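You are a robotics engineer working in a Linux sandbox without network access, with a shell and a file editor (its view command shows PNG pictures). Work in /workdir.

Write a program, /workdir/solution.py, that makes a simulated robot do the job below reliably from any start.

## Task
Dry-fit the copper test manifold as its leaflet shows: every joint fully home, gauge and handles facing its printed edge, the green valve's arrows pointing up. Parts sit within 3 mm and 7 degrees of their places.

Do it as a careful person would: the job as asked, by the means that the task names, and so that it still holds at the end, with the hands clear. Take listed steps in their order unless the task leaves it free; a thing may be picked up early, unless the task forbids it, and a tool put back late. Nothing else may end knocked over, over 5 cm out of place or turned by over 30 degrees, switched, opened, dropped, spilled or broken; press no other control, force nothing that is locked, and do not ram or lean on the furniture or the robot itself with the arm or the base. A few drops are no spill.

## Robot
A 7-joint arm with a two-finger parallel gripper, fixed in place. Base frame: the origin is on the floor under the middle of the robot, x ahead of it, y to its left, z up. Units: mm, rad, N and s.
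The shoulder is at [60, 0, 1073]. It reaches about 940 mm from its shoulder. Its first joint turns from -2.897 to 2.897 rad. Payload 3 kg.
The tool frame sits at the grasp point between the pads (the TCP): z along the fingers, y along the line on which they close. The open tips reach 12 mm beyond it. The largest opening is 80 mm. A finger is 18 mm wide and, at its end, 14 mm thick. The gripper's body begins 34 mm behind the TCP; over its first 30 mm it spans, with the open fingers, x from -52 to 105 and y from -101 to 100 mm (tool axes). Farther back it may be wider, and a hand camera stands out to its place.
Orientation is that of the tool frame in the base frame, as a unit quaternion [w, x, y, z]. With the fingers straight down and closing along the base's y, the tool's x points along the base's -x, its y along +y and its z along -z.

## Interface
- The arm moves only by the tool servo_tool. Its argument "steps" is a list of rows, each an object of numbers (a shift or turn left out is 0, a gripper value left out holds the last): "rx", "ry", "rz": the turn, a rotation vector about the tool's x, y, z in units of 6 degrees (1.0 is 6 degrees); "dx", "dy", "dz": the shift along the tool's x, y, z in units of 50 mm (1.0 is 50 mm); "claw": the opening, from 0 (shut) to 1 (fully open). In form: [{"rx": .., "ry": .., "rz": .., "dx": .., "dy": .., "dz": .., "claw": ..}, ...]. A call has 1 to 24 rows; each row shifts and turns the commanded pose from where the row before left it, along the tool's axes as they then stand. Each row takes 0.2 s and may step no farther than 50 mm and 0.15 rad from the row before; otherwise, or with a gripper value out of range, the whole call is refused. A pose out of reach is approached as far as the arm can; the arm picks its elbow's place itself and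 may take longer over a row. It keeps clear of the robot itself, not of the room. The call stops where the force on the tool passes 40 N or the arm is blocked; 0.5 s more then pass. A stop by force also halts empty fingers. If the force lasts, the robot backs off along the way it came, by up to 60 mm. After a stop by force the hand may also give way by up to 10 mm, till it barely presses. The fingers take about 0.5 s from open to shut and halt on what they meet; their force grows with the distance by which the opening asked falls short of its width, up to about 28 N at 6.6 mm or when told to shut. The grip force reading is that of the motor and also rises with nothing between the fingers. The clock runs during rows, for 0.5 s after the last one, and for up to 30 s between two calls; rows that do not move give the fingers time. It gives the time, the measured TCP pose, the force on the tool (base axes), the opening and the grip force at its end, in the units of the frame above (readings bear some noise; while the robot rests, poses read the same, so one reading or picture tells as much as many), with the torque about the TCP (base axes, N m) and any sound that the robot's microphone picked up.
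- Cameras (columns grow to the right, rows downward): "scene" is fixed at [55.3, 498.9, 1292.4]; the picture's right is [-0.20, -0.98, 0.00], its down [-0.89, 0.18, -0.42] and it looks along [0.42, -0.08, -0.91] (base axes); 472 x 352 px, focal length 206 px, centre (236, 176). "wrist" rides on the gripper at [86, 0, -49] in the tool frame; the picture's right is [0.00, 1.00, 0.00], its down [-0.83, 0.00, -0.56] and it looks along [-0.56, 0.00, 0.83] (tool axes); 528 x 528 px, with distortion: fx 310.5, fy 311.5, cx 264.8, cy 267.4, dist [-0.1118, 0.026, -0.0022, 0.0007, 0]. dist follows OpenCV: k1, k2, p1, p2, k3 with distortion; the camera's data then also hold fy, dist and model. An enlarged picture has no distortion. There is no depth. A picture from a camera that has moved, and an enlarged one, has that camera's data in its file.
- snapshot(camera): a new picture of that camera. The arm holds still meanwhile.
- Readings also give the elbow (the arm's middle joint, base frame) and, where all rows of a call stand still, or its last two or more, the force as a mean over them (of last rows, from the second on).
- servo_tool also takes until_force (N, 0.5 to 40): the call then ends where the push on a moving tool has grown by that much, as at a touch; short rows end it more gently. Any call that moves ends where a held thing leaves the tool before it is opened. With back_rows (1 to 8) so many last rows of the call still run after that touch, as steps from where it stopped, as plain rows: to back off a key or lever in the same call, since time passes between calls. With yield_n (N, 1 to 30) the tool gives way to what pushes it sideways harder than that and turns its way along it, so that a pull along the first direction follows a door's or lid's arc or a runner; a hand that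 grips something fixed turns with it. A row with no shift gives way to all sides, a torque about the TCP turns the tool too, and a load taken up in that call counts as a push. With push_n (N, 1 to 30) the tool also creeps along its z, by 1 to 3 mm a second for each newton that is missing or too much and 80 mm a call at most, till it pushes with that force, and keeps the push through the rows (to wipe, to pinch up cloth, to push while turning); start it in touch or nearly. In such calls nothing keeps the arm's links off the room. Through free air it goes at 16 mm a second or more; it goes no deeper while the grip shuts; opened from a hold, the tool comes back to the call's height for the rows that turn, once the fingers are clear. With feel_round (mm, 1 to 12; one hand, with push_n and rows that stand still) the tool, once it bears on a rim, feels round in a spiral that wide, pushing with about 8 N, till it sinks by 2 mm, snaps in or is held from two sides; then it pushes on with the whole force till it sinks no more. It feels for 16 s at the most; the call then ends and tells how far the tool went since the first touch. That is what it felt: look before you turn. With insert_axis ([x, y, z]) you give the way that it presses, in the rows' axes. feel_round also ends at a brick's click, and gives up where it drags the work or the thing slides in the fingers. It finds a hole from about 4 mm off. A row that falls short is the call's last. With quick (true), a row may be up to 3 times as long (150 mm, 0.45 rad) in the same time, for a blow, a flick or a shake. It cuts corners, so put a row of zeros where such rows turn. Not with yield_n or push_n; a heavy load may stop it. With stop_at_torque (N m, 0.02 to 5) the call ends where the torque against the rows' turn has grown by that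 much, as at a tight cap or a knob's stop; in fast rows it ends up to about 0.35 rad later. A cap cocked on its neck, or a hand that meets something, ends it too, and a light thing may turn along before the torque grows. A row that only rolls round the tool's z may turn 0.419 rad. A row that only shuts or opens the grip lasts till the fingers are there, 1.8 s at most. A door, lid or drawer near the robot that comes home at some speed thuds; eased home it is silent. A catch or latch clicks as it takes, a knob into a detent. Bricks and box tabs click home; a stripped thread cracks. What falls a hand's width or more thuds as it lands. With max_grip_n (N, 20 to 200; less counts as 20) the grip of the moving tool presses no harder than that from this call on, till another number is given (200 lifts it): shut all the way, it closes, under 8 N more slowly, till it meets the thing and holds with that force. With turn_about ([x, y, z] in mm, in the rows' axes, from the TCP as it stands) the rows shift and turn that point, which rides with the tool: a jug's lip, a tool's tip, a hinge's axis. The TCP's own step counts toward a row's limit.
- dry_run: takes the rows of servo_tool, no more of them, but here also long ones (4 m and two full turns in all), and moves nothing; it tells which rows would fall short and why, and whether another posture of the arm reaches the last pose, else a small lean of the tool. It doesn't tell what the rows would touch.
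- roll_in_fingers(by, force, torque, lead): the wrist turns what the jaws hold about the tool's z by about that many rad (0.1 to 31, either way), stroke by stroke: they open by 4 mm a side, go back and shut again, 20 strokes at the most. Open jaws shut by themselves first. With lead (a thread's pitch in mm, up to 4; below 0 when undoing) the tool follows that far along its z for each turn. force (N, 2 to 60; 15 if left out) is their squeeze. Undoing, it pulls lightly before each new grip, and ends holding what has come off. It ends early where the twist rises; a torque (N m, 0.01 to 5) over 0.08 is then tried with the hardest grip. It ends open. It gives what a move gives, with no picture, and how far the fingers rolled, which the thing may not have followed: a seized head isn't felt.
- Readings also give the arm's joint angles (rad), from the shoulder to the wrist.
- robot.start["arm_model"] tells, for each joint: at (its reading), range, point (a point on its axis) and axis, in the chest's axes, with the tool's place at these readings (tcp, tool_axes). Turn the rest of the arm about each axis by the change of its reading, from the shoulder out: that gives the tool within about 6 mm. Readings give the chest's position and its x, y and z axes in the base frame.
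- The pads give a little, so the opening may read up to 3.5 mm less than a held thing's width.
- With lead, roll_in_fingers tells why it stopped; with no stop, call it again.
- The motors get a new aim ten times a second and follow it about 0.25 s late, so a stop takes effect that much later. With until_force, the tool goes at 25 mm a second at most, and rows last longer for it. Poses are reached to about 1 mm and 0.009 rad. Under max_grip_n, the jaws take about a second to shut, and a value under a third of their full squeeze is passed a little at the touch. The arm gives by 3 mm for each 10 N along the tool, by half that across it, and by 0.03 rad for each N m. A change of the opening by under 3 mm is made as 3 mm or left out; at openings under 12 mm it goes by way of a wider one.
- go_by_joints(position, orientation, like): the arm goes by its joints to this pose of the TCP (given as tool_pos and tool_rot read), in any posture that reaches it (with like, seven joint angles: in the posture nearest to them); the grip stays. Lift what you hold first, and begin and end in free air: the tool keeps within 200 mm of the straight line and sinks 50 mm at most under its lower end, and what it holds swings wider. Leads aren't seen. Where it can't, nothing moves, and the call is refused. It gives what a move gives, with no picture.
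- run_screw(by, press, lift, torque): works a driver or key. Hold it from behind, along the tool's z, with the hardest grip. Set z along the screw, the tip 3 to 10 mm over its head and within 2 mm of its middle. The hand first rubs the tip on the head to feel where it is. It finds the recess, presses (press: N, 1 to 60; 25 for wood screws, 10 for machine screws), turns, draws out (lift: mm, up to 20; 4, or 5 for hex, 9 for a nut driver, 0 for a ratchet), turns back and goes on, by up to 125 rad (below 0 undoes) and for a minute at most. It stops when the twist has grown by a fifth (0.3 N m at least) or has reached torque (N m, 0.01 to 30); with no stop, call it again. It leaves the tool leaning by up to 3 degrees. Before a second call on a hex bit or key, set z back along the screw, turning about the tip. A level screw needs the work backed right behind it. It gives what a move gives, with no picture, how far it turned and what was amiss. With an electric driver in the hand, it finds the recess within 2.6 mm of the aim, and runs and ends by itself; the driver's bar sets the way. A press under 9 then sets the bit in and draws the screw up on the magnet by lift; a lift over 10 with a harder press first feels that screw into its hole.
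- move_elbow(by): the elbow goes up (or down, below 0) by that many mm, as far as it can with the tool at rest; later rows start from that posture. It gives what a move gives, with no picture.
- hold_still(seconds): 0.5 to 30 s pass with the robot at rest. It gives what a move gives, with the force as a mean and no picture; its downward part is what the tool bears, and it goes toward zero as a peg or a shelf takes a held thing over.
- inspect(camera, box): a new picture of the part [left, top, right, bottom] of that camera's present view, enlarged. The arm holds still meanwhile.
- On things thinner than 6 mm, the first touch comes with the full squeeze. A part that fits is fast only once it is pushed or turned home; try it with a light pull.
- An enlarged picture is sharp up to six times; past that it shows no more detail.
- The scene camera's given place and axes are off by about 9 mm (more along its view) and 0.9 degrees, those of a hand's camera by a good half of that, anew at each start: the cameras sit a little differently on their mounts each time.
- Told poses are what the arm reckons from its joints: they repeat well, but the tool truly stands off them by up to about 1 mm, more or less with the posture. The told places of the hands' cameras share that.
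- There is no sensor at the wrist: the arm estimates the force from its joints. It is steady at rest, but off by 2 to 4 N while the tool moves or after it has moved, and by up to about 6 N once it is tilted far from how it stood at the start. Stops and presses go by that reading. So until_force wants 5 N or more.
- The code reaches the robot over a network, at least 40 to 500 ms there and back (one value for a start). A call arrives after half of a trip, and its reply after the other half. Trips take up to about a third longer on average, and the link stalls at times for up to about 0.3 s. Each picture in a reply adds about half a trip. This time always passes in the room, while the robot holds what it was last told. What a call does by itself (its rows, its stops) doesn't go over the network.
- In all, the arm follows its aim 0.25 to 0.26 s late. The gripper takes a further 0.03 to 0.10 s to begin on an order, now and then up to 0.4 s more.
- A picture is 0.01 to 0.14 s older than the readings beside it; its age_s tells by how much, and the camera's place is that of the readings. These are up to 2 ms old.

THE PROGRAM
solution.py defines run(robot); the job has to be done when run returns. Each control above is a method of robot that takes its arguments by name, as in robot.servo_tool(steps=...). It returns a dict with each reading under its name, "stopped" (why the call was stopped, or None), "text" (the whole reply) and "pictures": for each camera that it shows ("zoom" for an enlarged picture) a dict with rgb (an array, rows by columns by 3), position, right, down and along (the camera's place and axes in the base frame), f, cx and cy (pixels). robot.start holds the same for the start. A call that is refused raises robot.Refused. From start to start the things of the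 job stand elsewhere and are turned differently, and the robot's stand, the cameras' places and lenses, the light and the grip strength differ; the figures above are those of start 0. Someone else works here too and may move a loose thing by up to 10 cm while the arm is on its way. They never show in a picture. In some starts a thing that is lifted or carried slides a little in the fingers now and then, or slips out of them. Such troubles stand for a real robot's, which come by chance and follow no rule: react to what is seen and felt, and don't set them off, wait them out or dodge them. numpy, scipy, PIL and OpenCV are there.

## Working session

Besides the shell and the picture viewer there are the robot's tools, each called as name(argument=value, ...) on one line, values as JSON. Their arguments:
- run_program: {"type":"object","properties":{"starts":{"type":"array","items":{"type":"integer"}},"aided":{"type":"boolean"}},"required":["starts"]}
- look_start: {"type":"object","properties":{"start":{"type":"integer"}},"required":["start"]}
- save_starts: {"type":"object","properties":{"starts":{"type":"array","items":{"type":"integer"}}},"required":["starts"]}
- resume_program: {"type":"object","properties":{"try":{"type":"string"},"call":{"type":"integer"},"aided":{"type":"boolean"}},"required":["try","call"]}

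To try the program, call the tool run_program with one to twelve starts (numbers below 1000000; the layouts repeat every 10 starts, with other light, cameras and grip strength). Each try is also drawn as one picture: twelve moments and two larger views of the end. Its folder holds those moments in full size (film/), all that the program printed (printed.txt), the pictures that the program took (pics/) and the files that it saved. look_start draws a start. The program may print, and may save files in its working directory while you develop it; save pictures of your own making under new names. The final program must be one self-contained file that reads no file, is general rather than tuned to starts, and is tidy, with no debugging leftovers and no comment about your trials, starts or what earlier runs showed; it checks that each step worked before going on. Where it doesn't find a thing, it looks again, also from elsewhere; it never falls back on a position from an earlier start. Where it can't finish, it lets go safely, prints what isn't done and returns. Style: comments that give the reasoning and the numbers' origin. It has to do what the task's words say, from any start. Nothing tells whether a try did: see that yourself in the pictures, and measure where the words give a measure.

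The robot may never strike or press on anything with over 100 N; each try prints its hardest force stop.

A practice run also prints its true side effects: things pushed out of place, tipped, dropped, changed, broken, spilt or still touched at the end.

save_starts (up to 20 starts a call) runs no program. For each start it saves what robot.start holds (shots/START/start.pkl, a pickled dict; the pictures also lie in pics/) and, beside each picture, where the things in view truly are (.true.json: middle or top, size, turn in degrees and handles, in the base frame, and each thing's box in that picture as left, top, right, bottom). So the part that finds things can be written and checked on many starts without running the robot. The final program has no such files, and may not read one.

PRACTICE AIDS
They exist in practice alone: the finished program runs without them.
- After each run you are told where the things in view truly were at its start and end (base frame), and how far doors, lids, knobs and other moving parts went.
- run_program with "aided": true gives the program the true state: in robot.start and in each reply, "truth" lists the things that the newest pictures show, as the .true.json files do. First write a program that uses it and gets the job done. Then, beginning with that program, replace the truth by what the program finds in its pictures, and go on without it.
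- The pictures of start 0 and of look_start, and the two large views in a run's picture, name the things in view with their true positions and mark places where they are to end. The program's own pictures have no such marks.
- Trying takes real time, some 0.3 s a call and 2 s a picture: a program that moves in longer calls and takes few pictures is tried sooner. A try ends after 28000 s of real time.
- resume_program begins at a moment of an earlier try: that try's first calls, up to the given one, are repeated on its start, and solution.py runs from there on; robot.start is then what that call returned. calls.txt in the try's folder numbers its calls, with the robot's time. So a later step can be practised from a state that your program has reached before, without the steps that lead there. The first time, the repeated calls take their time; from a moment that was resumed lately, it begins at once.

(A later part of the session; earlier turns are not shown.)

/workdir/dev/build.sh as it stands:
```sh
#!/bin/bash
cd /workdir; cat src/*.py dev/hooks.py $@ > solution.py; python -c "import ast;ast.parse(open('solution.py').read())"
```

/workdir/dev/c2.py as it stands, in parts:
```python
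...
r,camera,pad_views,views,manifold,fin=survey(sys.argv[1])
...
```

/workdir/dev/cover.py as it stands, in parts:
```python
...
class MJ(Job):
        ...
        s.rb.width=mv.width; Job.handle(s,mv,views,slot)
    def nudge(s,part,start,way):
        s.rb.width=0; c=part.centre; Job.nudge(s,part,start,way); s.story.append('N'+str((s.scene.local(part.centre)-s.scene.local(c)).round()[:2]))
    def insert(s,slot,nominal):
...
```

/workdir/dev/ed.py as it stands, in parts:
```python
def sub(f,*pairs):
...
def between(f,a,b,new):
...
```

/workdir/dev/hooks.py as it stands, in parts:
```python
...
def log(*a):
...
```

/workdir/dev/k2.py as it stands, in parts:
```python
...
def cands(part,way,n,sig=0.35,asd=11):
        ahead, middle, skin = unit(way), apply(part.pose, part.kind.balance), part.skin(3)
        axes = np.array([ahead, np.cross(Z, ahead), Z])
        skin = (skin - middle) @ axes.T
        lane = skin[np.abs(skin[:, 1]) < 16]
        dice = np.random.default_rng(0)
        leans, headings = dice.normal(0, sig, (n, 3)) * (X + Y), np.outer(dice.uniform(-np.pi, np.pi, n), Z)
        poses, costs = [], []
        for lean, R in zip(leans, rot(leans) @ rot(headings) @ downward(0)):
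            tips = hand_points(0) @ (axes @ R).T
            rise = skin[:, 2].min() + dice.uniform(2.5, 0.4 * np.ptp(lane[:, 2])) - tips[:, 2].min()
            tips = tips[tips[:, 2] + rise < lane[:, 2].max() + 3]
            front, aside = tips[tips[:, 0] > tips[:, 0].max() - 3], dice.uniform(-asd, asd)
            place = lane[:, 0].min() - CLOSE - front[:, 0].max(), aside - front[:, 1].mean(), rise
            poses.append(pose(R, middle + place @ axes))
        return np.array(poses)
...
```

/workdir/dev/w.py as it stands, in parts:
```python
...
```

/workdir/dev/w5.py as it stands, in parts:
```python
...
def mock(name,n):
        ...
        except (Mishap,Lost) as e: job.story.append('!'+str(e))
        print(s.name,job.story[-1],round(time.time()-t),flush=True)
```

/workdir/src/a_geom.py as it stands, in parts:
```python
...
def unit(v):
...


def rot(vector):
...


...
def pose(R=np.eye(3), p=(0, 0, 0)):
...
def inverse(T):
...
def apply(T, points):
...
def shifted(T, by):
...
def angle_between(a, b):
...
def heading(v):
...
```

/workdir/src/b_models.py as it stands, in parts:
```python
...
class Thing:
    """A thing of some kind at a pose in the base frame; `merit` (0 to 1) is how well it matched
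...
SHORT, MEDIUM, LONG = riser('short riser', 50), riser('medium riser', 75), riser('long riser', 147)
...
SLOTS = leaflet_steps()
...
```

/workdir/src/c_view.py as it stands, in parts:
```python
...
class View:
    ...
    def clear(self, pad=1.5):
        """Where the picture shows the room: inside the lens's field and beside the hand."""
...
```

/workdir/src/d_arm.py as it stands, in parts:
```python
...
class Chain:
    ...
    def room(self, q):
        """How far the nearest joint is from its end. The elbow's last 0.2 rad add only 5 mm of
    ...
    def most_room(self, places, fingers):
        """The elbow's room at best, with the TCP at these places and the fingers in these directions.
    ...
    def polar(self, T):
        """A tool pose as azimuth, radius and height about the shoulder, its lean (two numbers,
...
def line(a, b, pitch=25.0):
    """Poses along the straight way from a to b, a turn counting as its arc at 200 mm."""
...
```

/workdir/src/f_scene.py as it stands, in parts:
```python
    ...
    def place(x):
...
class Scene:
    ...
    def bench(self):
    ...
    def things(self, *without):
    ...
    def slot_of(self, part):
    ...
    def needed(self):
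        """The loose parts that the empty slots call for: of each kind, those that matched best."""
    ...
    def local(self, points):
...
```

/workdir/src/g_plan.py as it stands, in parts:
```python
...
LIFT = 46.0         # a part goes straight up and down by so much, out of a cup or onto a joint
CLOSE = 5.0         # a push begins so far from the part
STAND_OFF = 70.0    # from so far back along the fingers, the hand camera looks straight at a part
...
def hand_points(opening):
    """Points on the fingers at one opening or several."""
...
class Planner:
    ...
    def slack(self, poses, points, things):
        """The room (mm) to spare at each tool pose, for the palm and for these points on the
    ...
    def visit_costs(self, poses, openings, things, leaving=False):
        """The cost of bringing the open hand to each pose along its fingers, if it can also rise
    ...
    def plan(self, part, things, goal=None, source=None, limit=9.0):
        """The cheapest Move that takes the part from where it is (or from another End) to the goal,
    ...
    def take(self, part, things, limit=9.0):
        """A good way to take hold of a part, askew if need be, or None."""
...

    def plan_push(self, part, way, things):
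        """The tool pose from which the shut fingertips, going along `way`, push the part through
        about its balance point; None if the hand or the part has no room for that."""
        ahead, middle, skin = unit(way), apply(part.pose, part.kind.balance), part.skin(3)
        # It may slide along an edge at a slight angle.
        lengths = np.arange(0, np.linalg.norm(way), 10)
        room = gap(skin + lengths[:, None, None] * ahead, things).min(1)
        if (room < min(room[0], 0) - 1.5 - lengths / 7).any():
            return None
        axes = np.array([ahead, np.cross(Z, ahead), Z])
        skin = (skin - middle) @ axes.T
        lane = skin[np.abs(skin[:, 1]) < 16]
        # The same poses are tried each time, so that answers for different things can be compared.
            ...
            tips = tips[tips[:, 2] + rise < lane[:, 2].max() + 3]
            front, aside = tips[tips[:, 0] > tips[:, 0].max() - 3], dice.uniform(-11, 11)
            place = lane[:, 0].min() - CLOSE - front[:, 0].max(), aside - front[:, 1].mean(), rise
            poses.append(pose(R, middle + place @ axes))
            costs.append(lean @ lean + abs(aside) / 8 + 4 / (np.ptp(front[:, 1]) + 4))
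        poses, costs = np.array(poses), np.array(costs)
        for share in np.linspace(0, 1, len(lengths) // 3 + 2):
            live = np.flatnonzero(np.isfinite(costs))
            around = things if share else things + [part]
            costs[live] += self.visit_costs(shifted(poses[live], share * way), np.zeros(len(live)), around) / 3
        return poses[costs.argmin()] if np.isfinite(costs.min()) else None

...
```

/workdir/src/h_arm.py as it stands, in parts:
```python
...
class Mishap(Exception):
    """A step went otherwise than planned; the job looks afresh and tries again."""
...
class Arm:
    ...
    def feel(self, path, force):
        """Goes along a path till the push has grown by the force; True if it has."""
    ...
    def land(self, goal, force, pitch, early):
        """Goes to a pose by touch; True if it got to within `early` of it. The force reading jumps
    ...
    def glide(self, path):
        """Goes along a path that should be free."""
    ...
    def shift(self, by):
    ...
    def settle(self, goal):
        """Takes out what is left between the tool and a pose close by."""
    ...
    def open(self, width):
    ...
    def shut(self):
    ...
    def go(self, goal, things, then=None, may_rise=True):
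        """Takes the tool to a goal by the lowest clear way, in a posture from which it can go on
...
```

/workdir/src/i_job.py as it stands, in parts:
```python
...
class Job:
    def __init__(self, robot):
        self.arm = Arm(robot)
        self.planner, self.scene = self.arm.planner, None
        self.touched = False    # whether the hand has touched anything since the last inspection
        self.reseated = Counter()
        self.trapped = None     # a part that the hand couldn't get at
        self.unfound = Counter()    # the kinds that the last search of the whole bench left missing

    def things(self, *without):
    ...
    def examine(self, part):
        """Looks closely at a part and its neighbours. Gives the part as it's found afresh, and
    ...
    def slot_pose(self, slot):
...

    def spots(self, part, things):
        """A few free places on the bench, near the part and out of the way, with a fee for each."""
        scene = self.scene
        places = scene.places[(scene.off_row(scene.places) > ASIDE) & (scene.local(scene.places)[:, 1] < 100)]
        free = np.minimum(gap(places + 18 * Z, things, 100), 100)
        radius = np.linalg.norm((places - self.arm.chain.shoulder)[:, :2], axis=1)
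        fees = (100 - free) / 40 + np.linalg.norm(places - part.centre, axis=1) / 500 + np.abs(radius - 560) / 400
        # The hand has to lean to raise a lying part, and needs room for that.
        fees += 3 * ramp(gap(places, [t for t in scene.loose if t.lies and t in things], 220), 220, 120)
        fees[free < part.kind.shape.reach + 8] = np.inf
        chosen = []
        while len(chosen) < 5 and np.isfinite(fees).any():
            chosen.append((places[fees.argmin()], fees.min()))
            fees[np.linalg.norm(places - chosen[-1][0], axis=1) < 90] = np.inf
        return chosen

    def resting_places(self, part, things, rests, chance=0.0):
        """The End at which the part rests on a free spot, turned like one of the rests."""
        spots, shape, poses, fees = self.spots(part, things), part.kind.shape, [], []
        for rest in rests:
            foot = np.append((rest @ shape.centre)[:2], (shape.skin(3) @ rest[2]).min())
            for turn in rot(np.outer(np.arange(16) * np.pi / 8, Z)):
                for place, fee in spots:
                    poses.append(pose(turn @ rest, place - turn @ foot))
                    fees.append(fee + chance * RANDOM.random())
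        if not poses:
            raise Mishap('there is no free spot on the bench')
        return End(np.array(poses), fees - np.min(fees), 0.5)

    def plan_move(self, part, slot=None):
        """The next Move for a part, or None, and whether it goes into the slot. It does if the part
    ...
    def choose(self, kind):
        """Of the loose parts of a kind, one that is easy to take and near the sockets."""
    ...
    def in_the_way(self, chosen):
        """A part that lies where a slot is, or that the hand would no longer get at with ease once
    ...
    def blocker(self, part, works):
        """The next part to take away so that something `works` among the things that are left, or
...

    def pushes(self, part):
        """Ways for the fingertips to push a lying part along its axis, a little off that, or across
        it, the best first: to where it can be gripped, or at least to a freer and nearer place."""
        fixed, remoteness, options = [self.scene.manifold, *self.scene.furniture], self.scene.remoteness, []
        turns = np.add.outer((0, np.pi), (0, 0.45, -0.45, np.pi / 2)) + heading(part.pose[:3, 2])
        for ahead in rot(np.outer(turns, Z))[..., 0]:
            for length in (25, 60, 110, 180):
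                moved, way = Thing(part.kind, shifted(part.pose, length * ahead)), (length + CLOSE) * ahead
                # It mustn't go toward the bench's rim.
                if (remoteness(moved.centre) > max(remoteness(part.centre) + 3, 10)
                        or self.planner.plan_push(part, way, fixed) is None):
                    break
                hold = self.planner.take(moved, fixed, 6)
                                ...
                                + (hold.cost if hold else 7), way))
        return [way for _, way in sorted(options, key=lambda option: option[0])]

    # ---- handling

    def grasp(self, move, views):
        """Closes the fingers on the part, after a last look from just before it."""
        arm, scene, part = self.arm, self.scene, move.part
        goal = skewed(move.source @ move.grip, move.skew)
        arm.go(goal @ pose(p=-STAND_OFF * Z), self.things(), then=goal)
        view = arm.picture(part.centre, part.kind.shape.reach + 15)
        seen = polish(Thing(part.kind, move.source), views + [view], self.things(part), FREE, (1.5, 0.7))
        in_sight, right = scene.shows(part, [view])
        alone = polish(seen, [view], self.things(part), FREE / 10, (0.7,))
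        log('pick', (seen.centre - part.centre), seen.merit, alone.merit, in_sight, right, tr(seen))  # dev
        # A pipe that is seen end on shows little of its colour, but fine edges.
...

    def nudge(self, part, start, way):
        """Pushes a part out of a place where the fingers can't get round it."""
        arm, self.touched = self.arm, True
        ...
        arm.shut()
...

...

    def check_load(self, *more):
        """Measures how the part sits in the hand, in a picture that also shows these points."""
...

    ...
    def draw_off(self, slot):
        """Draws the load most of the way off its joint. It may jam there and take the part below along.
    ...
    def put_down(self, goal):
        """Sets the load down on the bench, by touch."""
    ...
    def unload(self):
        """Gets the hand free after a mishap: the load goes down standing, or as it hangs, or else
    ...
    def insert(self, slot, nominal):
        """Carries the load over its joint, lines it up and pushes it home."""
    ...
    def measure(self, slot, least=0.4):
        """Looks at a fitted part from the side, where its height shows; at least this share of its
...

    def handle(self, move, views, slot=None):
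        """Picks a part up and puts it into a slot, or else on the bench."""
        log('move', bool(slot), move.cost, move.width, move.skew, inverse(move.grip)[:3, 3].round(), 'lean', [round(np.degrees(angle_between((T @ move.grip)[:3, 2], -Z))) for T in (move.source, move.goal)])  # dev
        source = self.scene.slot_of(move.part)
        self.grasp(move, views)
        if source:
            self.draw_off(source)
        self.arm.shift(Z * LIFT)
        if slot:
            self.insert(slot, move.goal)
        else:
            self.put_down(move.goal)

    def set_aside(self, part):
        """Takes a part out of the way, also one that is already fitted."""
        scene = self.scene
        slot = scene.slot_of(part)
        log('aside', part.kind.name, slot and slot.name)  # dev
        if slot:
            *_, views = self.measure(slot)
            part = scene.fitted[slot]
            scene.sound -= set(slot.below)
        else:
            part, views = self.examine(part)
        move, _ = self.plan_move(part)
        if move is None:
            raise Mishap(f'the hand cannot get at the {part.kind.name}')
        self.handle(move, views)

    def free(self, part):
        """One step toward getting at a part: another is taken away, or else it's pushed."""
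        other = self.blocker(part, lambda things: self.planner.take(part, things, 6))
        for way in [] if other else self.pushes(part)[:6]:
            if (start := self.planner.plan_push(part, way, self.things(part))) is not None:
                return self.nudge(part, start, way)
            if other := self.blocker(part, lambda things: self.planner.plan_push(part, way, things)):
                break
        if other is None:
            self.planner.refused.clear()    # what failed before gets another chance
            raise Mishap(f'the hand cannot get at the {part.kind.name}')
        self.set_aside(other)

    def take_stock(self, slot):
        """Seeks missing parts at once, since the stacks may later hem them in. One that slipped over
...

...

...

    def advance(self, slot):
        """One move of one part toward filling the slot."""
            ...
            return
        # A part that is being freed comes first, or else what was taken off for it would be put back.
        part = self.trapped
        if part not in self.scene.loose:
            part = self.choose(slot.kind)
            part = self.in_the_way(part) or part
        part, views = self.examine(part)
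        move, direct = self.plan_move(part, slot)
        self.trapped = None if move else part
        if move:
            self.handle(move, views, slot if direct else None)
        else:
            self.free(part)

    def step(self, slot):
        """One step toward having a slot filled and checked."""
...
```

```bash
cd /workdir/dev; export OMP_NUM_THREADS=1 OPENBLAS_NUM_THREADS=1; cat ed.py; cat > e1.py <<'E'
from ed import *
sub('g_plan', '''    def plan_push(self, part, way, things):
        """The tool pose from which the shut fingertips, going along `way`, push the part through
        about its balance point; None if the hand or the part has no room for that."""
        ahead, middle, skin = unit(way), apply(part.pose, part.kind.balance), part.skin(3)
''', '''    def plan_push(self, part, way, things, stick=None):
        """The tool pose from which the shut fingertips, or a stick that they hold, going along `way`,
        push the part through about its balance point; None if the hand or the part has no room."""
        ahead, middle, skin = unit(way), apply(part.pose, part.kind.balance), part.skin(3)
        pusher, opening = (stick.skin(3), 16.0) if stick else (hand_points(0), 0.0)
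''', '''            tips = hand_points(0) @ (axes @ R).T
''', '''            tips = pusher @ (axes @ R).T
''', '''            around = things if share else things + [part]
            costs[live] += self.visit_costs(shifted(poses[live], share * way), np.zeros(len(live)), around) / 3
''', '''            around, moved = things if share else things + [part], shifted(poses[live], share * way)
            costs[live] += self.visit_costs(moved, np.full(len(live), opening), around) / 3
            if stick and len(live):
                costs[live[self.slack(moved, pusher, around) < 1]] = np.inf
''')
sub('i_job', '''    def pushes(self, part):
        """Ways for the fingertips to push a lying part along its axis, a little off that, or across
        it, the best first: to where it can be gripped, or at least to a freer and nearer place."""
''', '''    def pushes(self, part, stick):
        """Ways to push a lying part along its axis, a little off that, or across it, the best
        first: to where it can be gripped, or at least to a freer and nearer place."""
''', '''                        or self.planner.plan_push(part, way, fixed) is None):''',
'''                        or self.planner.plan_push(part, way, fixed, stick) is None):''',
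'''        return [way for _, way in sorted(options, key=lambda option: option[0])]
''', '''        return [way for _, way in sorted(options, key=lambda option: option[0])]

    def pushers(self, part):
        """What may push a part: the bare fingertips, or else the longest riser with nothing on it,
        used as a stick. Gives that riser, and itself as the hand would hold it."""
        scene = self.scene
        yield None, None
        taken = [part] + [scene.fitted.get(below) for slot in scene.fitted for below in slot.below]
        for kind, riser in product((LONG, MEDIUM), [*scene.fitted.values(), *scene.needed()]):
            if riser.kind is kind and riser not in taken and not riser.lies:
                if move := self.planner.plan(riser, self.things(riser)):
                    yield riser, Thing(kind, inverse(move.grip))
                    return
''')
between('i_job', '    def nudge(self, part, start, way):', '    def check_load(self', '''    def pick_up(self, move, views):
        """Grasps a part and lifts it clear of its place."""
        source = self.scene.slot_of(move.part)
        self.grasp(move, views)
        if source:
            self.draw_off(source)
        self.arm.shift(Z * LIFT)

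    def nudge(self, part, way):
        """Pushes a part out of a place where the fingers can't get round it."""
        arm, self.touched = self.arm, True
        start = self.planner.plan_push(part, way, self.things(part), arm.held)
        self.planner.pushes_made += 1
        if start is None:
            raise Mishap(f'the {part.kind.name} cannot be pushed as planned')
        log('nudge', part.kind.name, self.scene.manifold.pose[:3, :3].T @ way, self.planner.chain.polar(start), bool(arm.held))  # dev
        arm.go(start @ pose(p=-STAND_OFF * Z), self.things(), then=start)
        arm.shut()
        arm.settle(start @ pose(p=-32 * Z))
        if arm.land(start, 8, 5, early=3):
            arm.feel(line(arm.tool, shifted(start, way), 5), 9)
            part.pose = shifted(part.pose, (arm.tool - start)[:3, 3] - CLOSE * unit(way))
        self.back_off()

    def back_off(self):
        """Backs off along the fingers; the second half only as far as the elbow has room."""
        arm = self.arm
        path = line(arm.tool, arm.tool @ pose(p=-STAND_OFF * Z), 12)
        arm.glide(path[:max(4, np.sum(arm.chain.most_room(path[:, :3, 3], path[:, :3, 2]) > 0.15))])

    def withdraw(self):
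        """Lets go, and gets the fingers clear."""
        if self.arm.held:
            self.arm.open(self.arm.loose_opening)
        self.back_off()
        self.arm.open(80)

''')
between('i_job', '    def handle(self, move, views, slot=None):', '    def take_stock(self', '''    def handle(self, move, views, slot=None):
        """Picks a part up and puts it into a slot, or else on the bench."""
        log('move', bool(slot), move.cost, move.width, move.skew, inverse(move.grip)[:3, 3].round(), 'lean', [round(np.degrees(angle_between((T @ move.grip)[:3, 2], -Z))) for T in (move.source, move.goal)])  # dev
        self.pick_up(move, views)
        if slot:
            self.insert(slot, move.goal)
        else:
            self.put_down(move.goal)

    def look_over(self, part):
        """A close look at a loose or fitted part that is to be taken away. Gives it afresh, and the views."""
        scene = self.scene
        slot = scene.slot_of(part)
        log('aside', part.kind.name, slot and slot.name)  # dev
        if not slot:
            return self.examine(part)
        *_, views = self.measure(slot)
        scene.sound -= set(slot.below)
        return scene.fitted[slot], views

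    def set_aside(self, part):
        """Takes a part out of the way, also one that is already fitted."""
        part, views = self.look_over(part)
        move, _ = self.plan_move(part)
        if move is None:
            raise Mishap(f'the hand cannot get at the {part.kind.name}')
        self.handle(move, views)

    def push(self, part, way, riser):
        """Pushes a part with the fingertips, or borrows a riser for that."""
        if riser is None:
            self.nudge(part, way)
            return self.arm.open(80)
        riser, views = self.look_over(riser)
        slot, move = self.scene.slot_of(riser), self.planner.plan(riser, self.things(riser))
        if move is None:
            raise Mishap(f'the hand cannot get at the {riser.kind.name}')
        self.pick_up(move, views)
        self.check_load()
        self.nudge(part, way)
        self.check_load()
        if slot:
            self.insert(slot, self.slot_pose(slot) @ pose(rot(Z * heading((inverse(self.slot_pose(slot)) @ move.source)[:3, 0]))))
        else:
            self.unload()

    def free(self, part):
        """One step toward getting at a part: another is taken away, or else it's pushed."""
        planner, hindered = self.planner, []
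        other = self.blocker(part, lambda things: planner.take(part, things, 6))
        for riser, stick in [] if other else self.pushers(part):
            for way in self.pushes(part, stick)[:6]:
                if planner.plan_push(part, way, self.things(part, riser), stick) is not None:
                    return self.push(part, way, riser)
                hindered.append((way, riser, stick))
        for way, riser, stick in hindered:
            other = other or self.blocker(
                part, lambda things: planner.plan_push(part, way, [t for t in things if t is not riser], stick))
        if other is None:
            planner.refused.clear()     # what failed before gets another chance
            raise Mishap(f'the hand cannot get at the {part.kind.name}')
        self.set_aside(other)

''')
E
python e1.py; grep -n "class Thing" -A32 ../src/b_models.py | head -60; grep -n "same\b\|twin" ../src/b_models.py | head
```

```text
def sub(f,*pairs):
    f='/workdir/src/'+f.replace('.py','')+'.py'; s=open(f).read()
    for a,b in zip(pairs[::2],pairs[1::2]):
        assert s.count(a)==1,(s.count(a),a)
        s=s.replace(a,b)
    open(f,'w').write(s)
def between(f,a,b,new):
    f='/workdir/src/'+f.replace('.py','')+'.py'; s=open(f).read(); assert s.count(a)==1,(s.count(a),a); i=s.index(a); j=s.index(b,i+1) if b else len(s)
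    open(f,'w').write(s[:i]+new+s[j:])
59:class Thing:
60-    """A thing of some kind at a pose in the base frame; `merit` (0 to 1) is how well it matched
61-    the pictures in which it was found."""
62-
63-    def __init__(self, kind, where, merit=1.0):
64-        self.kind, self.pose, self.merit = kind, where, merit
65-
66-    @property
67-    def centre(self):
68-        return apply(self.pose, self.kind.shape.centre)
69-
70-    @property
71-    def lies(self):
72-        return abs(self.pose[2, 2]) < 0.7
73-
74-    def skin(self, pitch):
75-        return apply(self.pose, self.kind.shape.skin(pitch))
76-
77-    def distance(self, points):
78-        return gap(np.asarray(points), [self], np.inf)
79-
80-
81-def gap(points, things, within=20):
82-    """How far each point is from the nearest of these things; it's right up to `within`, at least."""
83-    xyz = np.ascontiguousarray(points.reshape(-1, 3).T, np.float32)
84-    least, low, high = np.full(xyz.shape[1], np.inf, np.float32), xyz.min(1), xyz.max(1)
85-    for thing in things:
86-        if np.linalg.norm(np.clip(thing.centre, low, high) - thing.centre) < thing.kind.shape.reach + within:
87-            into = np.float32(inverse(thing.pose))
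88-            np.minimum(least, thing.kind.shape.gap(into[:3, :3] @ xyz + into[:3, 3:]), out=least)
89-    return least.reshape(points.shape[:-1])
90-
91-
40:    axis makes no difference; `twin` is the half turn after which it looks and works the same.
43:    def __init__(self, name, solids, mark, sites=(), spins=False, twin=None, heft=0.15, back=-Y, slouch=0.0,
48:        self.same = [np.eye(4)] + ([] if twin is None else [self.flip(twin)])
102:    return Kind(name, [tube], COPPER, sites, spins=True, twin=Y)
125:    twin=Y, heft=0.5)
134:    + [Site(*handwheel()[[i - 5, i + 5]], 9, 1.2, across=Y) for i in range(0, 84, 7)], twin=Y, heft=1.0, slouch=0.05)
157:    + [Site((37.5, 0, 0), (37.5, 0, 19), 20, 1.0)], twin=Z, droop=0.05)
```

```bash
cd /workdir/dev; export OMP_NUM_THREADS=1 OPENBLAS_NUM_THREADS=1; cat > e1.py <<'E'
from ed import *
sub('i_job', "self.insert(slot, self.slot_pose(slot) @ pose(rot(Z * heading((inverse(self.slot_pose(slot)) @ move.source)[:3, 0]))))", "self.insert(slot, pose(rot(Z * heading(move.source[:3, 0])), self.slot_pose(slot)[:3, 3]))")
E
python e1.py; python - <<'E'
s=open('cover.py').read()
s=s.replace("""    def nudge(s,part,start,way):
        s.rb.width=0; c=part.centre; Job.nudge(s,part,start,way); s.story.append('N'+""","""    def pick_up(s,mv,views): s.rb.width=mv.width; Job.pick_up(s,mv,views)
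    def nudge(s,part,way):
        s.rb.width*=bool(s.arm.held); c=part.centre; Job.nudge(s,part,way); s.story.append('NS'[bool(s.arm.held)]+""")
open('cover.py','w').write(s)
E
sed -i "s/print(s.name,job.story\[-1\]/print(s.name,job.story[-2:]/" w5.py; time timeout 500 python w5.py 040_start131 460; tail -22 cover.py
```

```text
the short riser over socket 3 ['S[180. -10.]'] 69
the short riser over socket 3 ['S[180. -10.]', 'ahose0.5/22/2-0'] 20
the hose tail over socket 2 ['ahose0.5/22/2-0', 'ashor0.0/16/1-0'] 19
the short riser over socket 1 ['ashor0.0/16/1-0', 'achec0.4/26/11-11'] 18
the check valve over socket 3 ['achec0.4/26/11-11', 'awhee0.7/21/12-12'] 21
the wheel valve over socket 2 ['awhee0.7/21/12-12', 'along4.8/16/56-56'] 19
the long riser over socket 4 ['along4.8/16/56-56', 'amedi0.1/16/0-0'] 19
the medium riser over socket 2 ['amedi0.1/16/0-0', 'ashor4.9/50/4-4'] 4
the medium riser over socket 2 ['ashor4.9/50/4-4', 'Fmedi0.1/16/0-0'] 3
the long riser over socket 4 ['Fmedi0.1/16/0-0', 'Flong5.3/16/56-56'] 2
the wheel valve over socket 2 ['Flong5.3/16/56-56', 'Fwhee0.7/21/12-11'] 2
the check valve over socket 3 ['Fwhee0.7/21/12-11', 'Fchec0.3/26/11-11'] 2
the short riser over socket 1 ['Fchec0.3/26/11-11', 'Fshor0.0/16/0-0'] 2
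the hose tail over socket 2 ['Fshor0.0/16/0-0', 'Fhose0.5/22/0-0'] 1
the short riser over socket 3 ['Fhose0.5/22/0-0', 'ashor4.7/16/11-79'] 8
the short riser over socket 3 ['ashor4.7/16/11-79', 'Fshor0.0/16/0-0'] 2
the silencer over socket 5 ['Fshor0.0/16/0-0', 'Fsile1.3/24/22-23'] 2
the gauge over socket 1 ['Fsile1.3/24/22-23', 'Fgaug3.0/22/34-34'] 3
the return bend over socket 3 and 4 ['Fgaug3.0/22/34-34', 'Fretu0.4/16/24-22'] 1
def trial(seed,kind,mode):
    try: job,slot=setup(seed,kind,mode)
    except Mishap as e: return False,['early !'+str(e)]
    sc=job.scene; fails=0
    for k in range(30):
        s=next(s for s in SLOTS if s not in sc.fitted)
        try:
            if job.arm.held: job.unload()
            else: job.advance(s)
        except (Mishap,Lost) as e:
            job.story.append('!'+str(e)[:22]); fails+=1+('cannot' in str(e))
            if fails>3: break
        if slot in sc.fitted: job.stand_clear(); return True,job.story
    return False,job.story
if __name__=='__main__':
    n0,n1=map(int,sys.argv[1:3])
    for spec in sys.argv[3:]:
        name,mode=spec.split(':'); kind=[k for k in PARTS if name in k.name][0]; t=time.time(); ok=0; moves=0
        for seed in range(n0,n1):
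            good,story=trial(seed,kind,mode); ok+=good; m=sum(isinstance(x,str) and x[0] in 'Fa' for x in story); moves+=m
            if ALL or not good or m>2 or any(isinstance(x,str) and x[0] in '!N' for x in story): print('  ',seed,good,*story[:12],len(story),flush=True)
        print(spec,ok,'of',n1-n0,'moves',moves,round(time.time()-t),'s',flush=True)
real	3m37.176s
user	3m31.826s
sys	0m5.231s
```

```bash
cd /workdir/dev; export OMP_NUM_THREADS=1 OPENBLAS_NUM_THREADS=1; cat > k4.py <<'E'
from w5 import *
job=mock('040_start131',460); sc=job.scene; pl=job.planner
L=[t for t in sc.fitted.values() if t.kind is LONG][0]
def show(m): print(m and (round(m.cost,2),inverse(m.grip)[:3,3].round(),np.degrees(angle_between((m.source@m.grip)[:3,2],-Z)).round(), sc.local(m.goal[:3,3]).round()))
show(pl.plan(L,sc.things(L))); show(job.plan_move(L)[0])
for s in list(sc.fitted):
    if s.below and s.columns[0]!=5: del sc.fitted[s]
show(pl.plan(L,sc.things(L))); show(job.plan_move(L)[0])
print([(t.kind.name,sc.local(t.centre).round()) for t in sc.loose])
E
python k4.py; grep -A1 "examine long" ../runs/040_start131/log.txt | cut -c1-200
```

```text
(np.float64(0.0), array([ -0.,  -0., 142.]), np.float64(0.0), array([75., -0., 42.]))
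(np.float64(0.0), array([ -0.,  -0., 142.]), np.float64(0.0), array([ -20., -160.,    0.]))
(np.float64(0.0), array([ -0.,  -0., 142.]), np.float64(0.0), array([75., -0., 42.]))
(np.float64(0.0), array([ -0.,  -0., 142.]), np.float64(0.0), array([ -20., -150.,    0.]))
[('gauge', array([163.,  66.,  40.])), ('return bend', array([-446.,  -73.,   33.])), ('silencer', array([197., 120.,  25.])), ('short riser', array([-260.,   78.,    8.]))]
[196 442s] examine long riser [-370.   35.   91.] ((long riser [-371.   36.   91.] 0.86 (((long  2189 0.86)) 1.80 0.91) T:[-0.2 -1.1  0.5] yaw - tilt 0/0))
[196 443s] move True 0.49 16.00 0 [ 54.  -0. 131.] lean (23 23)
```

```bash
cd /workdir/dev; export OMP_NUM_THREADS=1 OPENBLAS_NUM_THREADS=1; cat > k4.py <<'E'
from w5 import *
job=mock('040_start131',460); sc=job.scene; pl=job.planner
def show(m): print(m and (round(m.cost,2),inverse(m.grip)[:3,3].round(),np.degrees(angle_between((m.source@m.grip)[:3,2],-Z)).round(), sc.local(m.goal[:3,3]).round()))
for k in range(6):
    s=next((s for s in SLOTS if s not in sc.fitted),None); job.advance(s); print(job.story[-1],[sc.local(T[:3,3]).round() for T in pl.refused])
    L=[t for t in sc.things() if t.kind is LONG][0]; print((inverse(sc.manifold.pose)@L.pose)[:3].round(2).tolist()); show(pl.plan(L,sc.things(L))); show(job.plan_move(L)[0])
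E
python k4.py
```

```text
S[180. -10.] []
[[0.05, 1.0, 0.0, 75.0], [-1.0, 0.05, 0.0, -0.0], [0.0, 0.0, 1.0, 42.0]]
(np.float64(0.0), array([ -0.,  -0., 142.]), np.float64(0.0), array([75., -0., 42.]))
(np.float64(0.0), array([ -0.,  -0., 142.]), np.float64(0.0), array([-130., -170.,    0.]))
ahose0.6/22/9-11 []
[[0.05, 1.0, 0.0, 75.0], [-1.0, 0.05, 0.0, -0.0], [0.0, 0.0, 1.0, 42.0]]
(np.float64(0.0), array([ -0.,  -0., 142.]), np.float64(0.0), array([75., -0., 42.]))
(np.float64(0.0), array([ -0.,  -0., 142.]), np.float64(0.0), array([ -10., -170.,    0.]))
ashor0.0/16/1-0 []
[[0.05, 1.0, 0.0, 75.0], [-1.0, 0.05, 0.0, -0.0], [0.0, 0.0, 1.0, 42.0]]
(np.float64(0.0), array([ -0.,  -0., 142.]), np.float64(0.0), array([75., -0., 42.]))
(np.float64(0.09), array([-28.,  -0., 139.]), np.float64(11.0), array([ 140., -180.,    0.]))
achec0.4/26/11-11 []
[[0.05, 1.0, 0.0, 75.0], [-1.0, 0.05, 0.0, -0.0], [0.0, 0.0, 1.0, 42.0]]
(np.float64(0.0), array([ -0.,  -0., 142.]), np.float64(0.0), array([75., -0., 42.]))
(np.float64(0.06), array([-28.,  -0., 139.]), np.float64(11.0), array([-500., -220.,    0.]))
awhee0.7/21/12-12 []
[[0.05, 1.0, 0.0, 75.0], [-1.0, 0.05, 0.0, -0.0], [0.0, 0.0, 1.0, 42.0]]
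(np.float64(0.0), array([ -0.,  -0., 142.]), np.float64(0.0), array([75., -0., 42.]))
(np.float64(4.83), array([117.,  -0.,  88.]), np.float64(56.0), array([-570.,  -80.,    0.]))
along4.8/16/56-56 []
[[-0.71, 0.71, -0.0, -570.0], [-0.71, -0.71, -0.0, -80.0], [-0.0, 0.0, 1.0, 0.0]]
(np.float64(3.73), array([117.,  -0.,  88.]), np.float64(56.0), array([-570.,  -80.,    0.]))
(np.float64(6.4), array([117.,  -0.,  88.]), np.float64(56.0), array([-570.,  -80.,    0.]))
```

```bash
cd /workdir/dev; export OMP_NUM_THREADS=1 OPENBLAS_NUM_THREADS=1; cat > e1.py <<'E'
from ed import *
sub('i_job', '''    def spots(self, part, things):
        """A few free places on the bench, near the part and out of the way, with a fee for each."""''',
'''    def spots(self, part, things, room):
        """A few places on the bench with so much room, near the part and out of the way, with a fee for each."""''',
'''fees[free < part.kind.shape.reach + 8] = np.inf''', '''fees[free < room] = np.inf''',
'''        spots, shape, poses, fees = self.spots(part, things), part.kind.shape, [], []
''', '''        shape, poses, fees = part.kind.shape, [], []
        spread = max(np.linalg.norm((shape.skin(3) - shape.centre) @ rest[:2].T, axis=1).max() for rest in rests)
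        spots = self.spots(part, things, max(spread + 8, 35))
''')
E
python e1.py; grep -n "spots(" ../src/*.py; python mkresume.py 040_start131 459
```

```text
../src/e_search.py:69:    def spots(self, P, points, slack):
../src/e_search.py:89:        index, _, _, seen = self.spots(P, faces, 3 + blur)
../src/e_search.py:91:        index, u, v, seen = self.spots(P, edges, 3 + blur)
../src/e_search.py:101:        index, _, _, seen = self.spots(P, faces, 3)
../src/i_job.py:165:    def spots(self, part, things, room):
../src/i_job.py:185:        spots = self.spots(part, things, max(spread + 8, 35))
```

resume_program(try="040_start131", call=459, aided=true)

```text
start 131: the program ran to its end; ended at 1373 s after 185 calls; force stops 0; side effects: none; picture: runs/041_start131/film.png
truly, at the start (base frame, mm): short copper riser middle [66.0, 592.0, 738.0], turned -135.0 degrees; blue ball cock middle [267.0, 544.0, 779.0], turned 162.0 degrees; short copper riser middle [225.0, 615.0, 774.0], turned -116.0 degrees; manifold gauge middle [473.0, 483.0, 770.0], turned 178.0 degrees; medium copper riser middle [152.0, 760.0, 785.0], turned -45.0 degrees; wheel valve middle [344.0, 342.0, 757.0], turned 163.0 degrees; hose tail middle [78.0, 545.0, 755.0], turned -53.0 degrees; medium copper riser middle [113.0, 799.0, 785.0], turned -45.0 degrees; check valve middle [649.0, 296.0, 777.0], turned 132.0 degrees; short copper riser middle [238.0, 734.0, 755.0], turned 47.0 degrees; return bend middle [-56.0, 817.0, 763.0], turned 81.0 degrees; long copper riser middle [74.0, 838.0, 821.0], turned -45.0 degrees; short copper riser middle [257.0, 704.0, 755.0], turned 28.0 degrees; blue ball cock middle [539.0, 137.0, 742.0], turned 39.0 degrees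; short copper riser middle [36.0, 684.0, 773.0], turned 4.0 degrees; air silencer middle [535.0, 497.0, 755.0], turned 31.0 degrees
truly, at the end (base frame, mm): short copper riser middle [217.0, 725.0, 738.0], turned -143.0 degrees; blue ball cock middle [198.0, 651.0, 834.0], turned -46.0 degrees; short copper riser middle [204.0, 657.0, 871.0], turned 2.0 degrees; manifold gauge middle [473.0, 483.0, 770.0], turned 178.0 degrees; medium copper riser middle [258.0, 604.0, 810.0], turned -28.0 degrees; wheel valve middle [241.0, 586.0, 856.0], turned -43.0 degrees; hose tail middle [256.0, 602.0, 892.0], turned -87.0 degrees; medium copper riser middle [311.0, 552.0, 809.0], turned 13.0 degrees; check valve middle [311.0, 552.0, 858.0], turned -172.0 degrees; short copper riser middle [417.0, 445.0, 797.0], turned 6.0 degrees; return bend middle [-56.0, 817.0, 763.0], turned 81.0 degrees; long copper riser middle [445.0, 544.0, 749.0], turned -57.0 degrees; short copper riser middle [205.0, 657.0, 797.0], turned 5.0 degrees; blue ball cock middle [410.0, 439.0, 834.0], turned -46.0 degrees; short copper riser middle [416.0, 445.0, 871.0], turned -129.0 degrees; air silencer middle [535.0, 497.0, 755.0], turned 31.0 degrees
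Set back: the short riser is not where it was seen.
Set back: the long riser slipped out of the fingers.
Set back: the hand cannot get at the short riser.
Set back: the hand cannot get at the short riser.
Set back: the hand cannot get at the short riser.
Set back: the hand cannot get at the short riser.
Set back: the hand cannot get at the short riser.
Set back: the hand cannot get at the short riser.
Set back: the hand cannot get at the short riser.
Set back: the hand cannot get at the short riser.
Set back: the hand cannot get at the short riser.
Set back: the hand cannot get at the short riser.
Set back: the hand cannot get at the short riser.
Set back: the hand cannot get at the short riser.
Set back: the hand cannot get at the short riser.
Set back: the hand cannot get at the short riser.
Set back: the hand cannot get at the short riser.
Set back: the hand cannot get at the short riser.
Set back: the hand cannot get at the short riser.
Set back: the hand cannot get at the short riser.
Set back: the hand cannot get at the short riser.
Set back: the hand cannot get at the short riser.
Set back: the hand cannot get at the short riser.
Set back: the hand cannot get at the short riser.
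Set back: the hand cannot get at the short riser.
Set back: the hand cannot get at the short riser.
Stopped, since the long riser over socket 4 could not be fitted.
Not done: the long riser over socket 4, the short riser over socket 3, the silencer over socket 5, the gauge over socket 1, the return bend over socket 3 and 4.
fitted 11 calls 185 real 628 cpu 224
```

```bash
cd /workdir; cut -c1-200 runs/041_start131/log.txt | head -50; cd dev; export OMP_NUM_THREADS=1 OPENBLAS_NUM_THREADS=1; sed -n 80,110p dlib.py
```

```text
[0 250s] ===== the short riser over socket 3 878.80
[6 259s] examine short riser [-260.   78.    8.] ((short riser [-259.   78.    8.] 0.84 (((short 372 0.91)) 1.50 0.86) T:[-0.1  0.5  0.5] yaw - tilt 90/90))
[6 322s] aside long riser the long riser over socket 4
[11 331s]    options (1665.04 1617.07) (0.84 0.84)
[11 331s] verify the long riser over socket 4 [ 0.43 -0.02  0.16] [-0.   -0.04] 0.00 0.84 0.94 T:[-0.5  0.5 -0.5] yaw - tilt 0/0 T:[-0.2  0.1 -0.3] yaw - tilt 0/0
[13 333s] pick [-0.05 -0.03  0.11] 0.87 0.90 0.93 0.82 T:[-0.4  0.5 -0.6] yaw - tilt 0/0
[17 335s] grip 15.20 16.00 [-0.25  0.44  0.08]
[21 338s] load [ 0.28 -0.35  0.22] [ 0.38 -0.46 -0.  ] 0.97 0.97
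[21 338s]     T:[ 0.7 -0.4  0.3] yaw - tilt 1/1
[21 343s] nudge short riser [184.75  -9.63   0.  ] [  1.42 807.41 872.87   0.21  -0.13   2.86] True
[31 356s] load [-0.87 -0.3   0.48] [-0.29  0.34  0.  ] 0.94 0.94
[31 356s]     T:[0.8 0.4 0.5] yaw - tilt 14/14
[35 360s] load [-0.64  0.12  0.47] [0.01 0.11 0.  ] 0.96 0.96
[35 360s]     T:[ 1.7 -1.   1.3] yaw - tilt 0/0
[37 361s] load [-0.62 -0.02 -0.  ] [-0.01  0.3   0.  ] 0.95 0.95
[37 361s]     T:[ 1.6 -1.3  0.9] yaw - tilt 0/0
[40 364s] touch -0.79 (0.60 0.10 1.00)
[43 365s] ===== the long riser over socket 4 994.30
[47 368s]    options (1747.21 1825.69) (0.86 0.86)
[47 368s] verify the long riser over socket 4 [ 0.48 -0.15  0.1 ] [-0.    0.03] 0.00 0.86 0.96 T:[-0.5  0.5 -0.4] yaw - tilt 0/0 T:[-0.2  0.1 -0.3] yaw - tilt 0/0
[47 368s] ===== the short riser over socket 3 1001.00
[51 371s] examine short riser [-81.  69.   8.] ()
[60 380s] search_near ((short riser [-189.   56.    8.] 0.70))
[60 380s] MISHAP the short riser is not where it was seen 
[60 380s] ===== the short riser over socket 3 1025.70
[64 384s] examine short riser [-189.   56.    8.] ((short riser [-189.   56.    8.] 0.88 (((short 469 0.89)) 1.60 0.89) T:[ 0.2 -0.2  0.2] yaw - tilt 90/90))
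[64 413s] aside long riser the long riser over socket 4
[68 420s]    options (1714.32 1847.64) (0.88 0.89)
[68 420s] verify the long riser over socket 4 [ 0.39 -0.31  0.04] [-0.02 -0.01] 0.00 0.89 0.96 T:[-0.2  0.6 -0.4] yaw - tilt 0/0 T:[-0.2  0.1 -0.3] yaw - tilt 0/0
[70 422s] pick [-0.05 -0.    0.05] 0.88 0.89 0.93 0.88 T:[-0.2  0.6 -0.4] yaw - tilt 0/0
[74 423s] grip 15.20 16.00 [-0.07  0.15 -0.5 ]
[77 426s]   reply stopped in row 2: the held thing left the tool; the commanded pose is now the measured one heard: thud
stopped in row 2: the held thing left the tool; the commanded pose is now the measured one
[88 438s] search_near ((long riser [100.  89.  19.] 0.86))
[88 438s] MISHAP the long riser slipped out of the fingers 
[88 438s] ===== the long riser over socket 4 1110.30
[92 442s] examine short riser [-189.   56.    8.] ((short riser [-189.   56.    8.] 0.84 (((short 532 0.85)) 1.80 0.94) T:[-0.1  0.   0.2] yaw - tilt 90/90))
[92 446s] MISHAP the hand cannot get at the short riser 
[92 446s] ===== the long riser over socket 4 1123.60
[96 452s] examine short riser [-189.   56.    8.] ((short riser [-189.   56.    8.] 0.86 (((short 457 0.84)) 1.60 0.88) T:[-0.2 -0.2  0.3] yaw - tilt 90/90))
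[96 456s] MISHAP the hand cannot get at the short riser 
[96 456s] ===== the long riser over socket 4 1135.90
[100 460s] examine short riser [-189.   56.    8.] ((short riser [-188.   58.    7.] 0.90 (((short 541 0.90)) 1.80 0.93) T:[-2.2 -0.5  1.5] yaw - tilt 90/90))
[100 463s] MISHAP the hand cannot get at the short riser 
[100 463s] ===== the long riser over socket 4 1146.30
[104 467s] examine short riser [-188.   58.    7.] ((short riser [-189.   57.    8.] 0.87 (((short 510 0.87)) 1.80 0.92) T:[-0.3 -0.9  0.2] yaw - tilt 90/90))
[104 471s] MISHAP the hand cannot get at the short riser 
[104 471s] ===== the long riser over socket 4 1156.10
[108 475s] examine short riser [-189.   57.    8.] ((short riser [-189.   56.    7.] 0.69 (((short 499 0.69)) 1.70 0.93) T:[-0.4 -0.1  0.8] yaw - tilt 90/91))
[108 478s] MISHAP the hand cannot get at the short riser 
                except EOFError: break
                s.states[n]=st; s.calls[n]=(m,a)
        s.start=pickle.load(open(s.dir+'/start.pkl','rb'))
    def camera(s,n):
        st=s.states[n]; c=Camera(st['in_tool']); c.error=st['error']; c.cast=st['cast']; return c
    def view(s,n,cal=None):
        files=sorted((g for g in glob.glob(f'{s.dir}/pics/*.png') if '/000_' not in g),key=lambda g:int(g.split('/')[-1].split('_')[0]))
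        f=files[[k for k in sorted(s.calls) if s.calls[k][0] in ('inspect','snapshot')].index(n)][:-4]
        return s.camera(cal or n).take(loadpic(f,None),s.states[n]['opening'])
    def load(s,n):
        st=s.states[n]; return Thing(KINDS[st['held'][0]],st['tool']@st['held'][1])
    def scene(s,n):
        st=s.states[n]; sc=Scene(Thing(MANIFOLD,st['manifold']))
        sc.furniture=[Thing(KINDS[k],T) for k,T in st['furniture']]; sc.loose=[Thing(KINDS[k],T,m) for k,T,m in st['loose']]
        sc.fitted={SLOTS[i]:Thing(SLOTS[i].kind,T) for i,T in st['fitted']}
        try: sc.places=np.load(s.dir+'/places.npy')
        except Exception: pass
        return sc
def over(view,thing,im=None,s=1,col=(0,255,0),pitch=1.0):
    P,_=thing.kind.shape.edges(apply(inverse(thing.pose),view.eye),pitch)
    return draw(view,apply(thing.pose,P),im,s,col)
def tr(t): return ''
```

View /workdir/runs/041_start131/film.png

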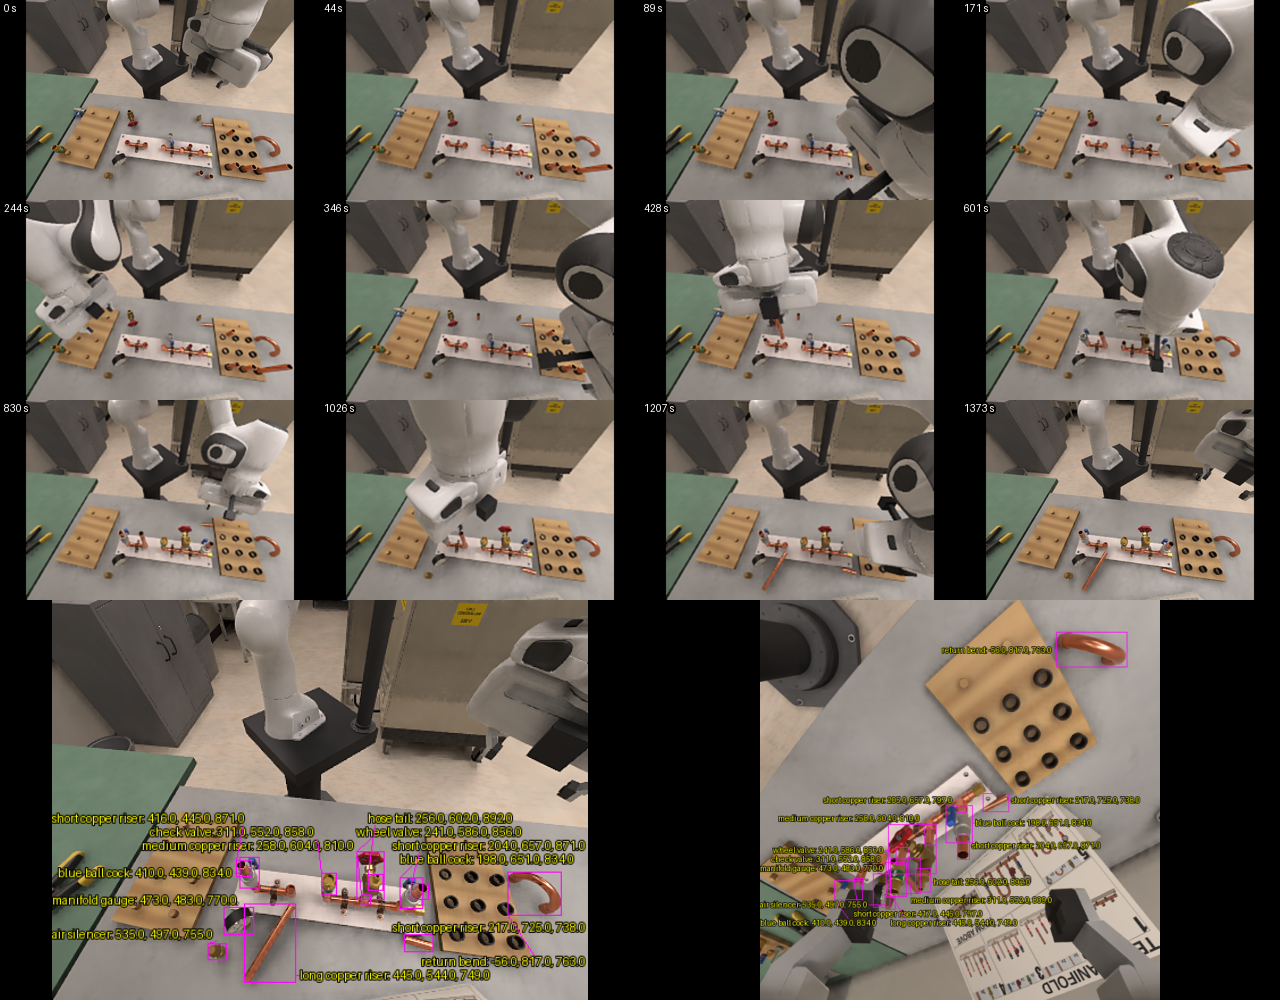

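```bash
cd /workdir/dev; export OMP_NUM_THREADS=1 OPENBLAS_NUM_THREADS=1; cat > e1.py <<'E'
from ed import *
sub('i_job', '''        # A part that is being freed comes first, or else what was taken off for it would be put back.
        part = self.trapped
        if part not in self.scene.loose:
            part = self.choose(slot.kind)
            part = self.in_the_way(part) or part
        part, views = self.examine(part)
        move, direct = self.plan_move(part, slot)
        self.trapped = None if move else part
        if move:
            self.handle(move, views, slot if direct else None)
        else:
            self.free(part)
''', '''        # A part that is being freed comes first, or else what was taken off for it would be put back.
        # If nothing helps there, the slot's own part has its turn; it may then serve as a stick.
        part = self.choose(slot.kind)
        if self.stalls < 2:
            part = self.trapped if self.trapped in self.scene.loose else self.in_the_way(part) or part
        part, views = self.examine(part)
        move, direct = self.plan_move(part, slot)
        self.trapped = None if move else part
        if move is None:
            return self.free(part)
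        self.handle(move, views, slot if direct else None)
        if direct:
            self.stalls = 0
''', '''            planner.refused.clear()     # what failed before gets another chance
''', '''            self.stalls += 1
            planner.refused.clear()     # what failed before gets another chance
''', '''        self.trapped = None     # a part that the hand couldn't get at
''', '''        self.trapped = None     # a part that the hand couldn't get at
        self.stalls = 0         # how often no way to free one was found since the last part was fitted
''')
E
python e1.py; python mkresume.py 041_start131 88; head -3 ../runs/041_start131/calls.txt; wc -l ../runs/041_start131/calls.txt; grep -n "left the tool\|thud" ../runs/041_start131/calls.txt | cut -c1-150; sed -n 545,549p ../runs/041_start131/calls.txt | cut -c1-120
```

```text
1 0.8 s servo_tool
2 2.3 s servo_tool
3 2.4 s inspect
644 ../runs/041_start131/calls.txt
545 1109.3 s servo_tool
546 1110.3 s servo_tool
547 1110.4 s snapshot
548 1120.4 s servo_tool
549 1120.5 s inspect
```

resume_program(try="041_start131", call=547, aided=true)

```text
start 131: the program ran to its end; ended at 2807 s after 809 calls; force stops 0; side effects: none; picture: runs/042_start131/film.png
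truly, at the start (base frame, mm): short copper riser middle [66.0, 592.0, 738.0], turned -135.0 degrees; blue ball cock middle [267.0, 544.0, 779.0], turned 162.0 degrees; short copper riser middle [225.0, 615.0, 774.0], turned -116.0 degrees; manifold gauge middle [473.0, 483.0, 770.0], turned 178.0 degrees; medium copper riser middle [152.0, 760.0, 785.0], turned -45.0 degrees; wheel valve middle [344.0, 342.0, 757.0], turned 163.0 degrees; hose tail middle [78.0, 545.0, 755.0], turned -53.0 degrees; medium copper riser middle [113.0, 799.0, 785.0], turned -45.0 degrees; check valve middle [649.0, 296.0, 777.0], turned 132.0 degrees; short copper riser middle [238.0, 734.0, 755.0], turned 47.0 degrees; return bend middle [-56.0, 817.0, 763.0], turned 81.0 degrees; long copper riser middle [74.0, 838.0, 821.0], turned -45.0 degrees; short copper riser middle [257.0, 704.0, 755.0], turned 28.0 degrees; blue ball cock middle [539.0, 137.0, 742.0], turned 39.0 degrees; short copper riser middle [36.0, 684.0, 773.0], turned 4.0 degrees; air silencer middle [535.0, 497.0, 755.0], turned 31.0 degrees
truly, at the end (base frame, mm): short copper riser middle [417.0, 445.0, 871.0], turned -60.0 degrees; blue ball cock middle [198.0, 651.0, 834.0], turned -45.0 degrees; short copper riser middle [204.0, 657.0, 871.0], turned 4.0 degrees; manifold gauge middle [203.0, 657.0, 918.0], turned -45.0 degrees; medium copper riser middle [258.0, 604.0, 810.0], turned -29.0 degrees; wheel valve middle [239.0, 588.0, 856.0], turned -47.0 degrees; hose tail middle [256.0, 603.0, 892.0], turned 121.0 degrees; medium copper riser middle [311.0, 552.0, 809.0], turned 16.0 degrees; check valve middle [311.0, 552.0, 858.0], turned -152.0 degrees; short copper riser middle [417.0, 445.0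, 797.0], turned 6.0 degrees; return bend middle [338.0, 525.0, 934.0], turned 135.0 degrees; long copper riser middle [364.0, 498.0, 845.0], turned -34.0 degrees; short copper riser middle [205.0, 658.0, 797.0], turned 5.0 degrees; blue ball cock middle [411.0, 439.0, 834.0], turned -45.0 degrees; short copper riser middle [311.0, 552.0, 894.0], turned -151.0 degrees; air silencer middle [416.0, 445.0, 903.0], turned 101.0 degrees
Set back: the long riser is not where it was seen.
Set back: the short riser is not where it was seen.
The manifold is dry-fitted and checked.
fitted 16 calls 809 real 1394 cpu 698
```

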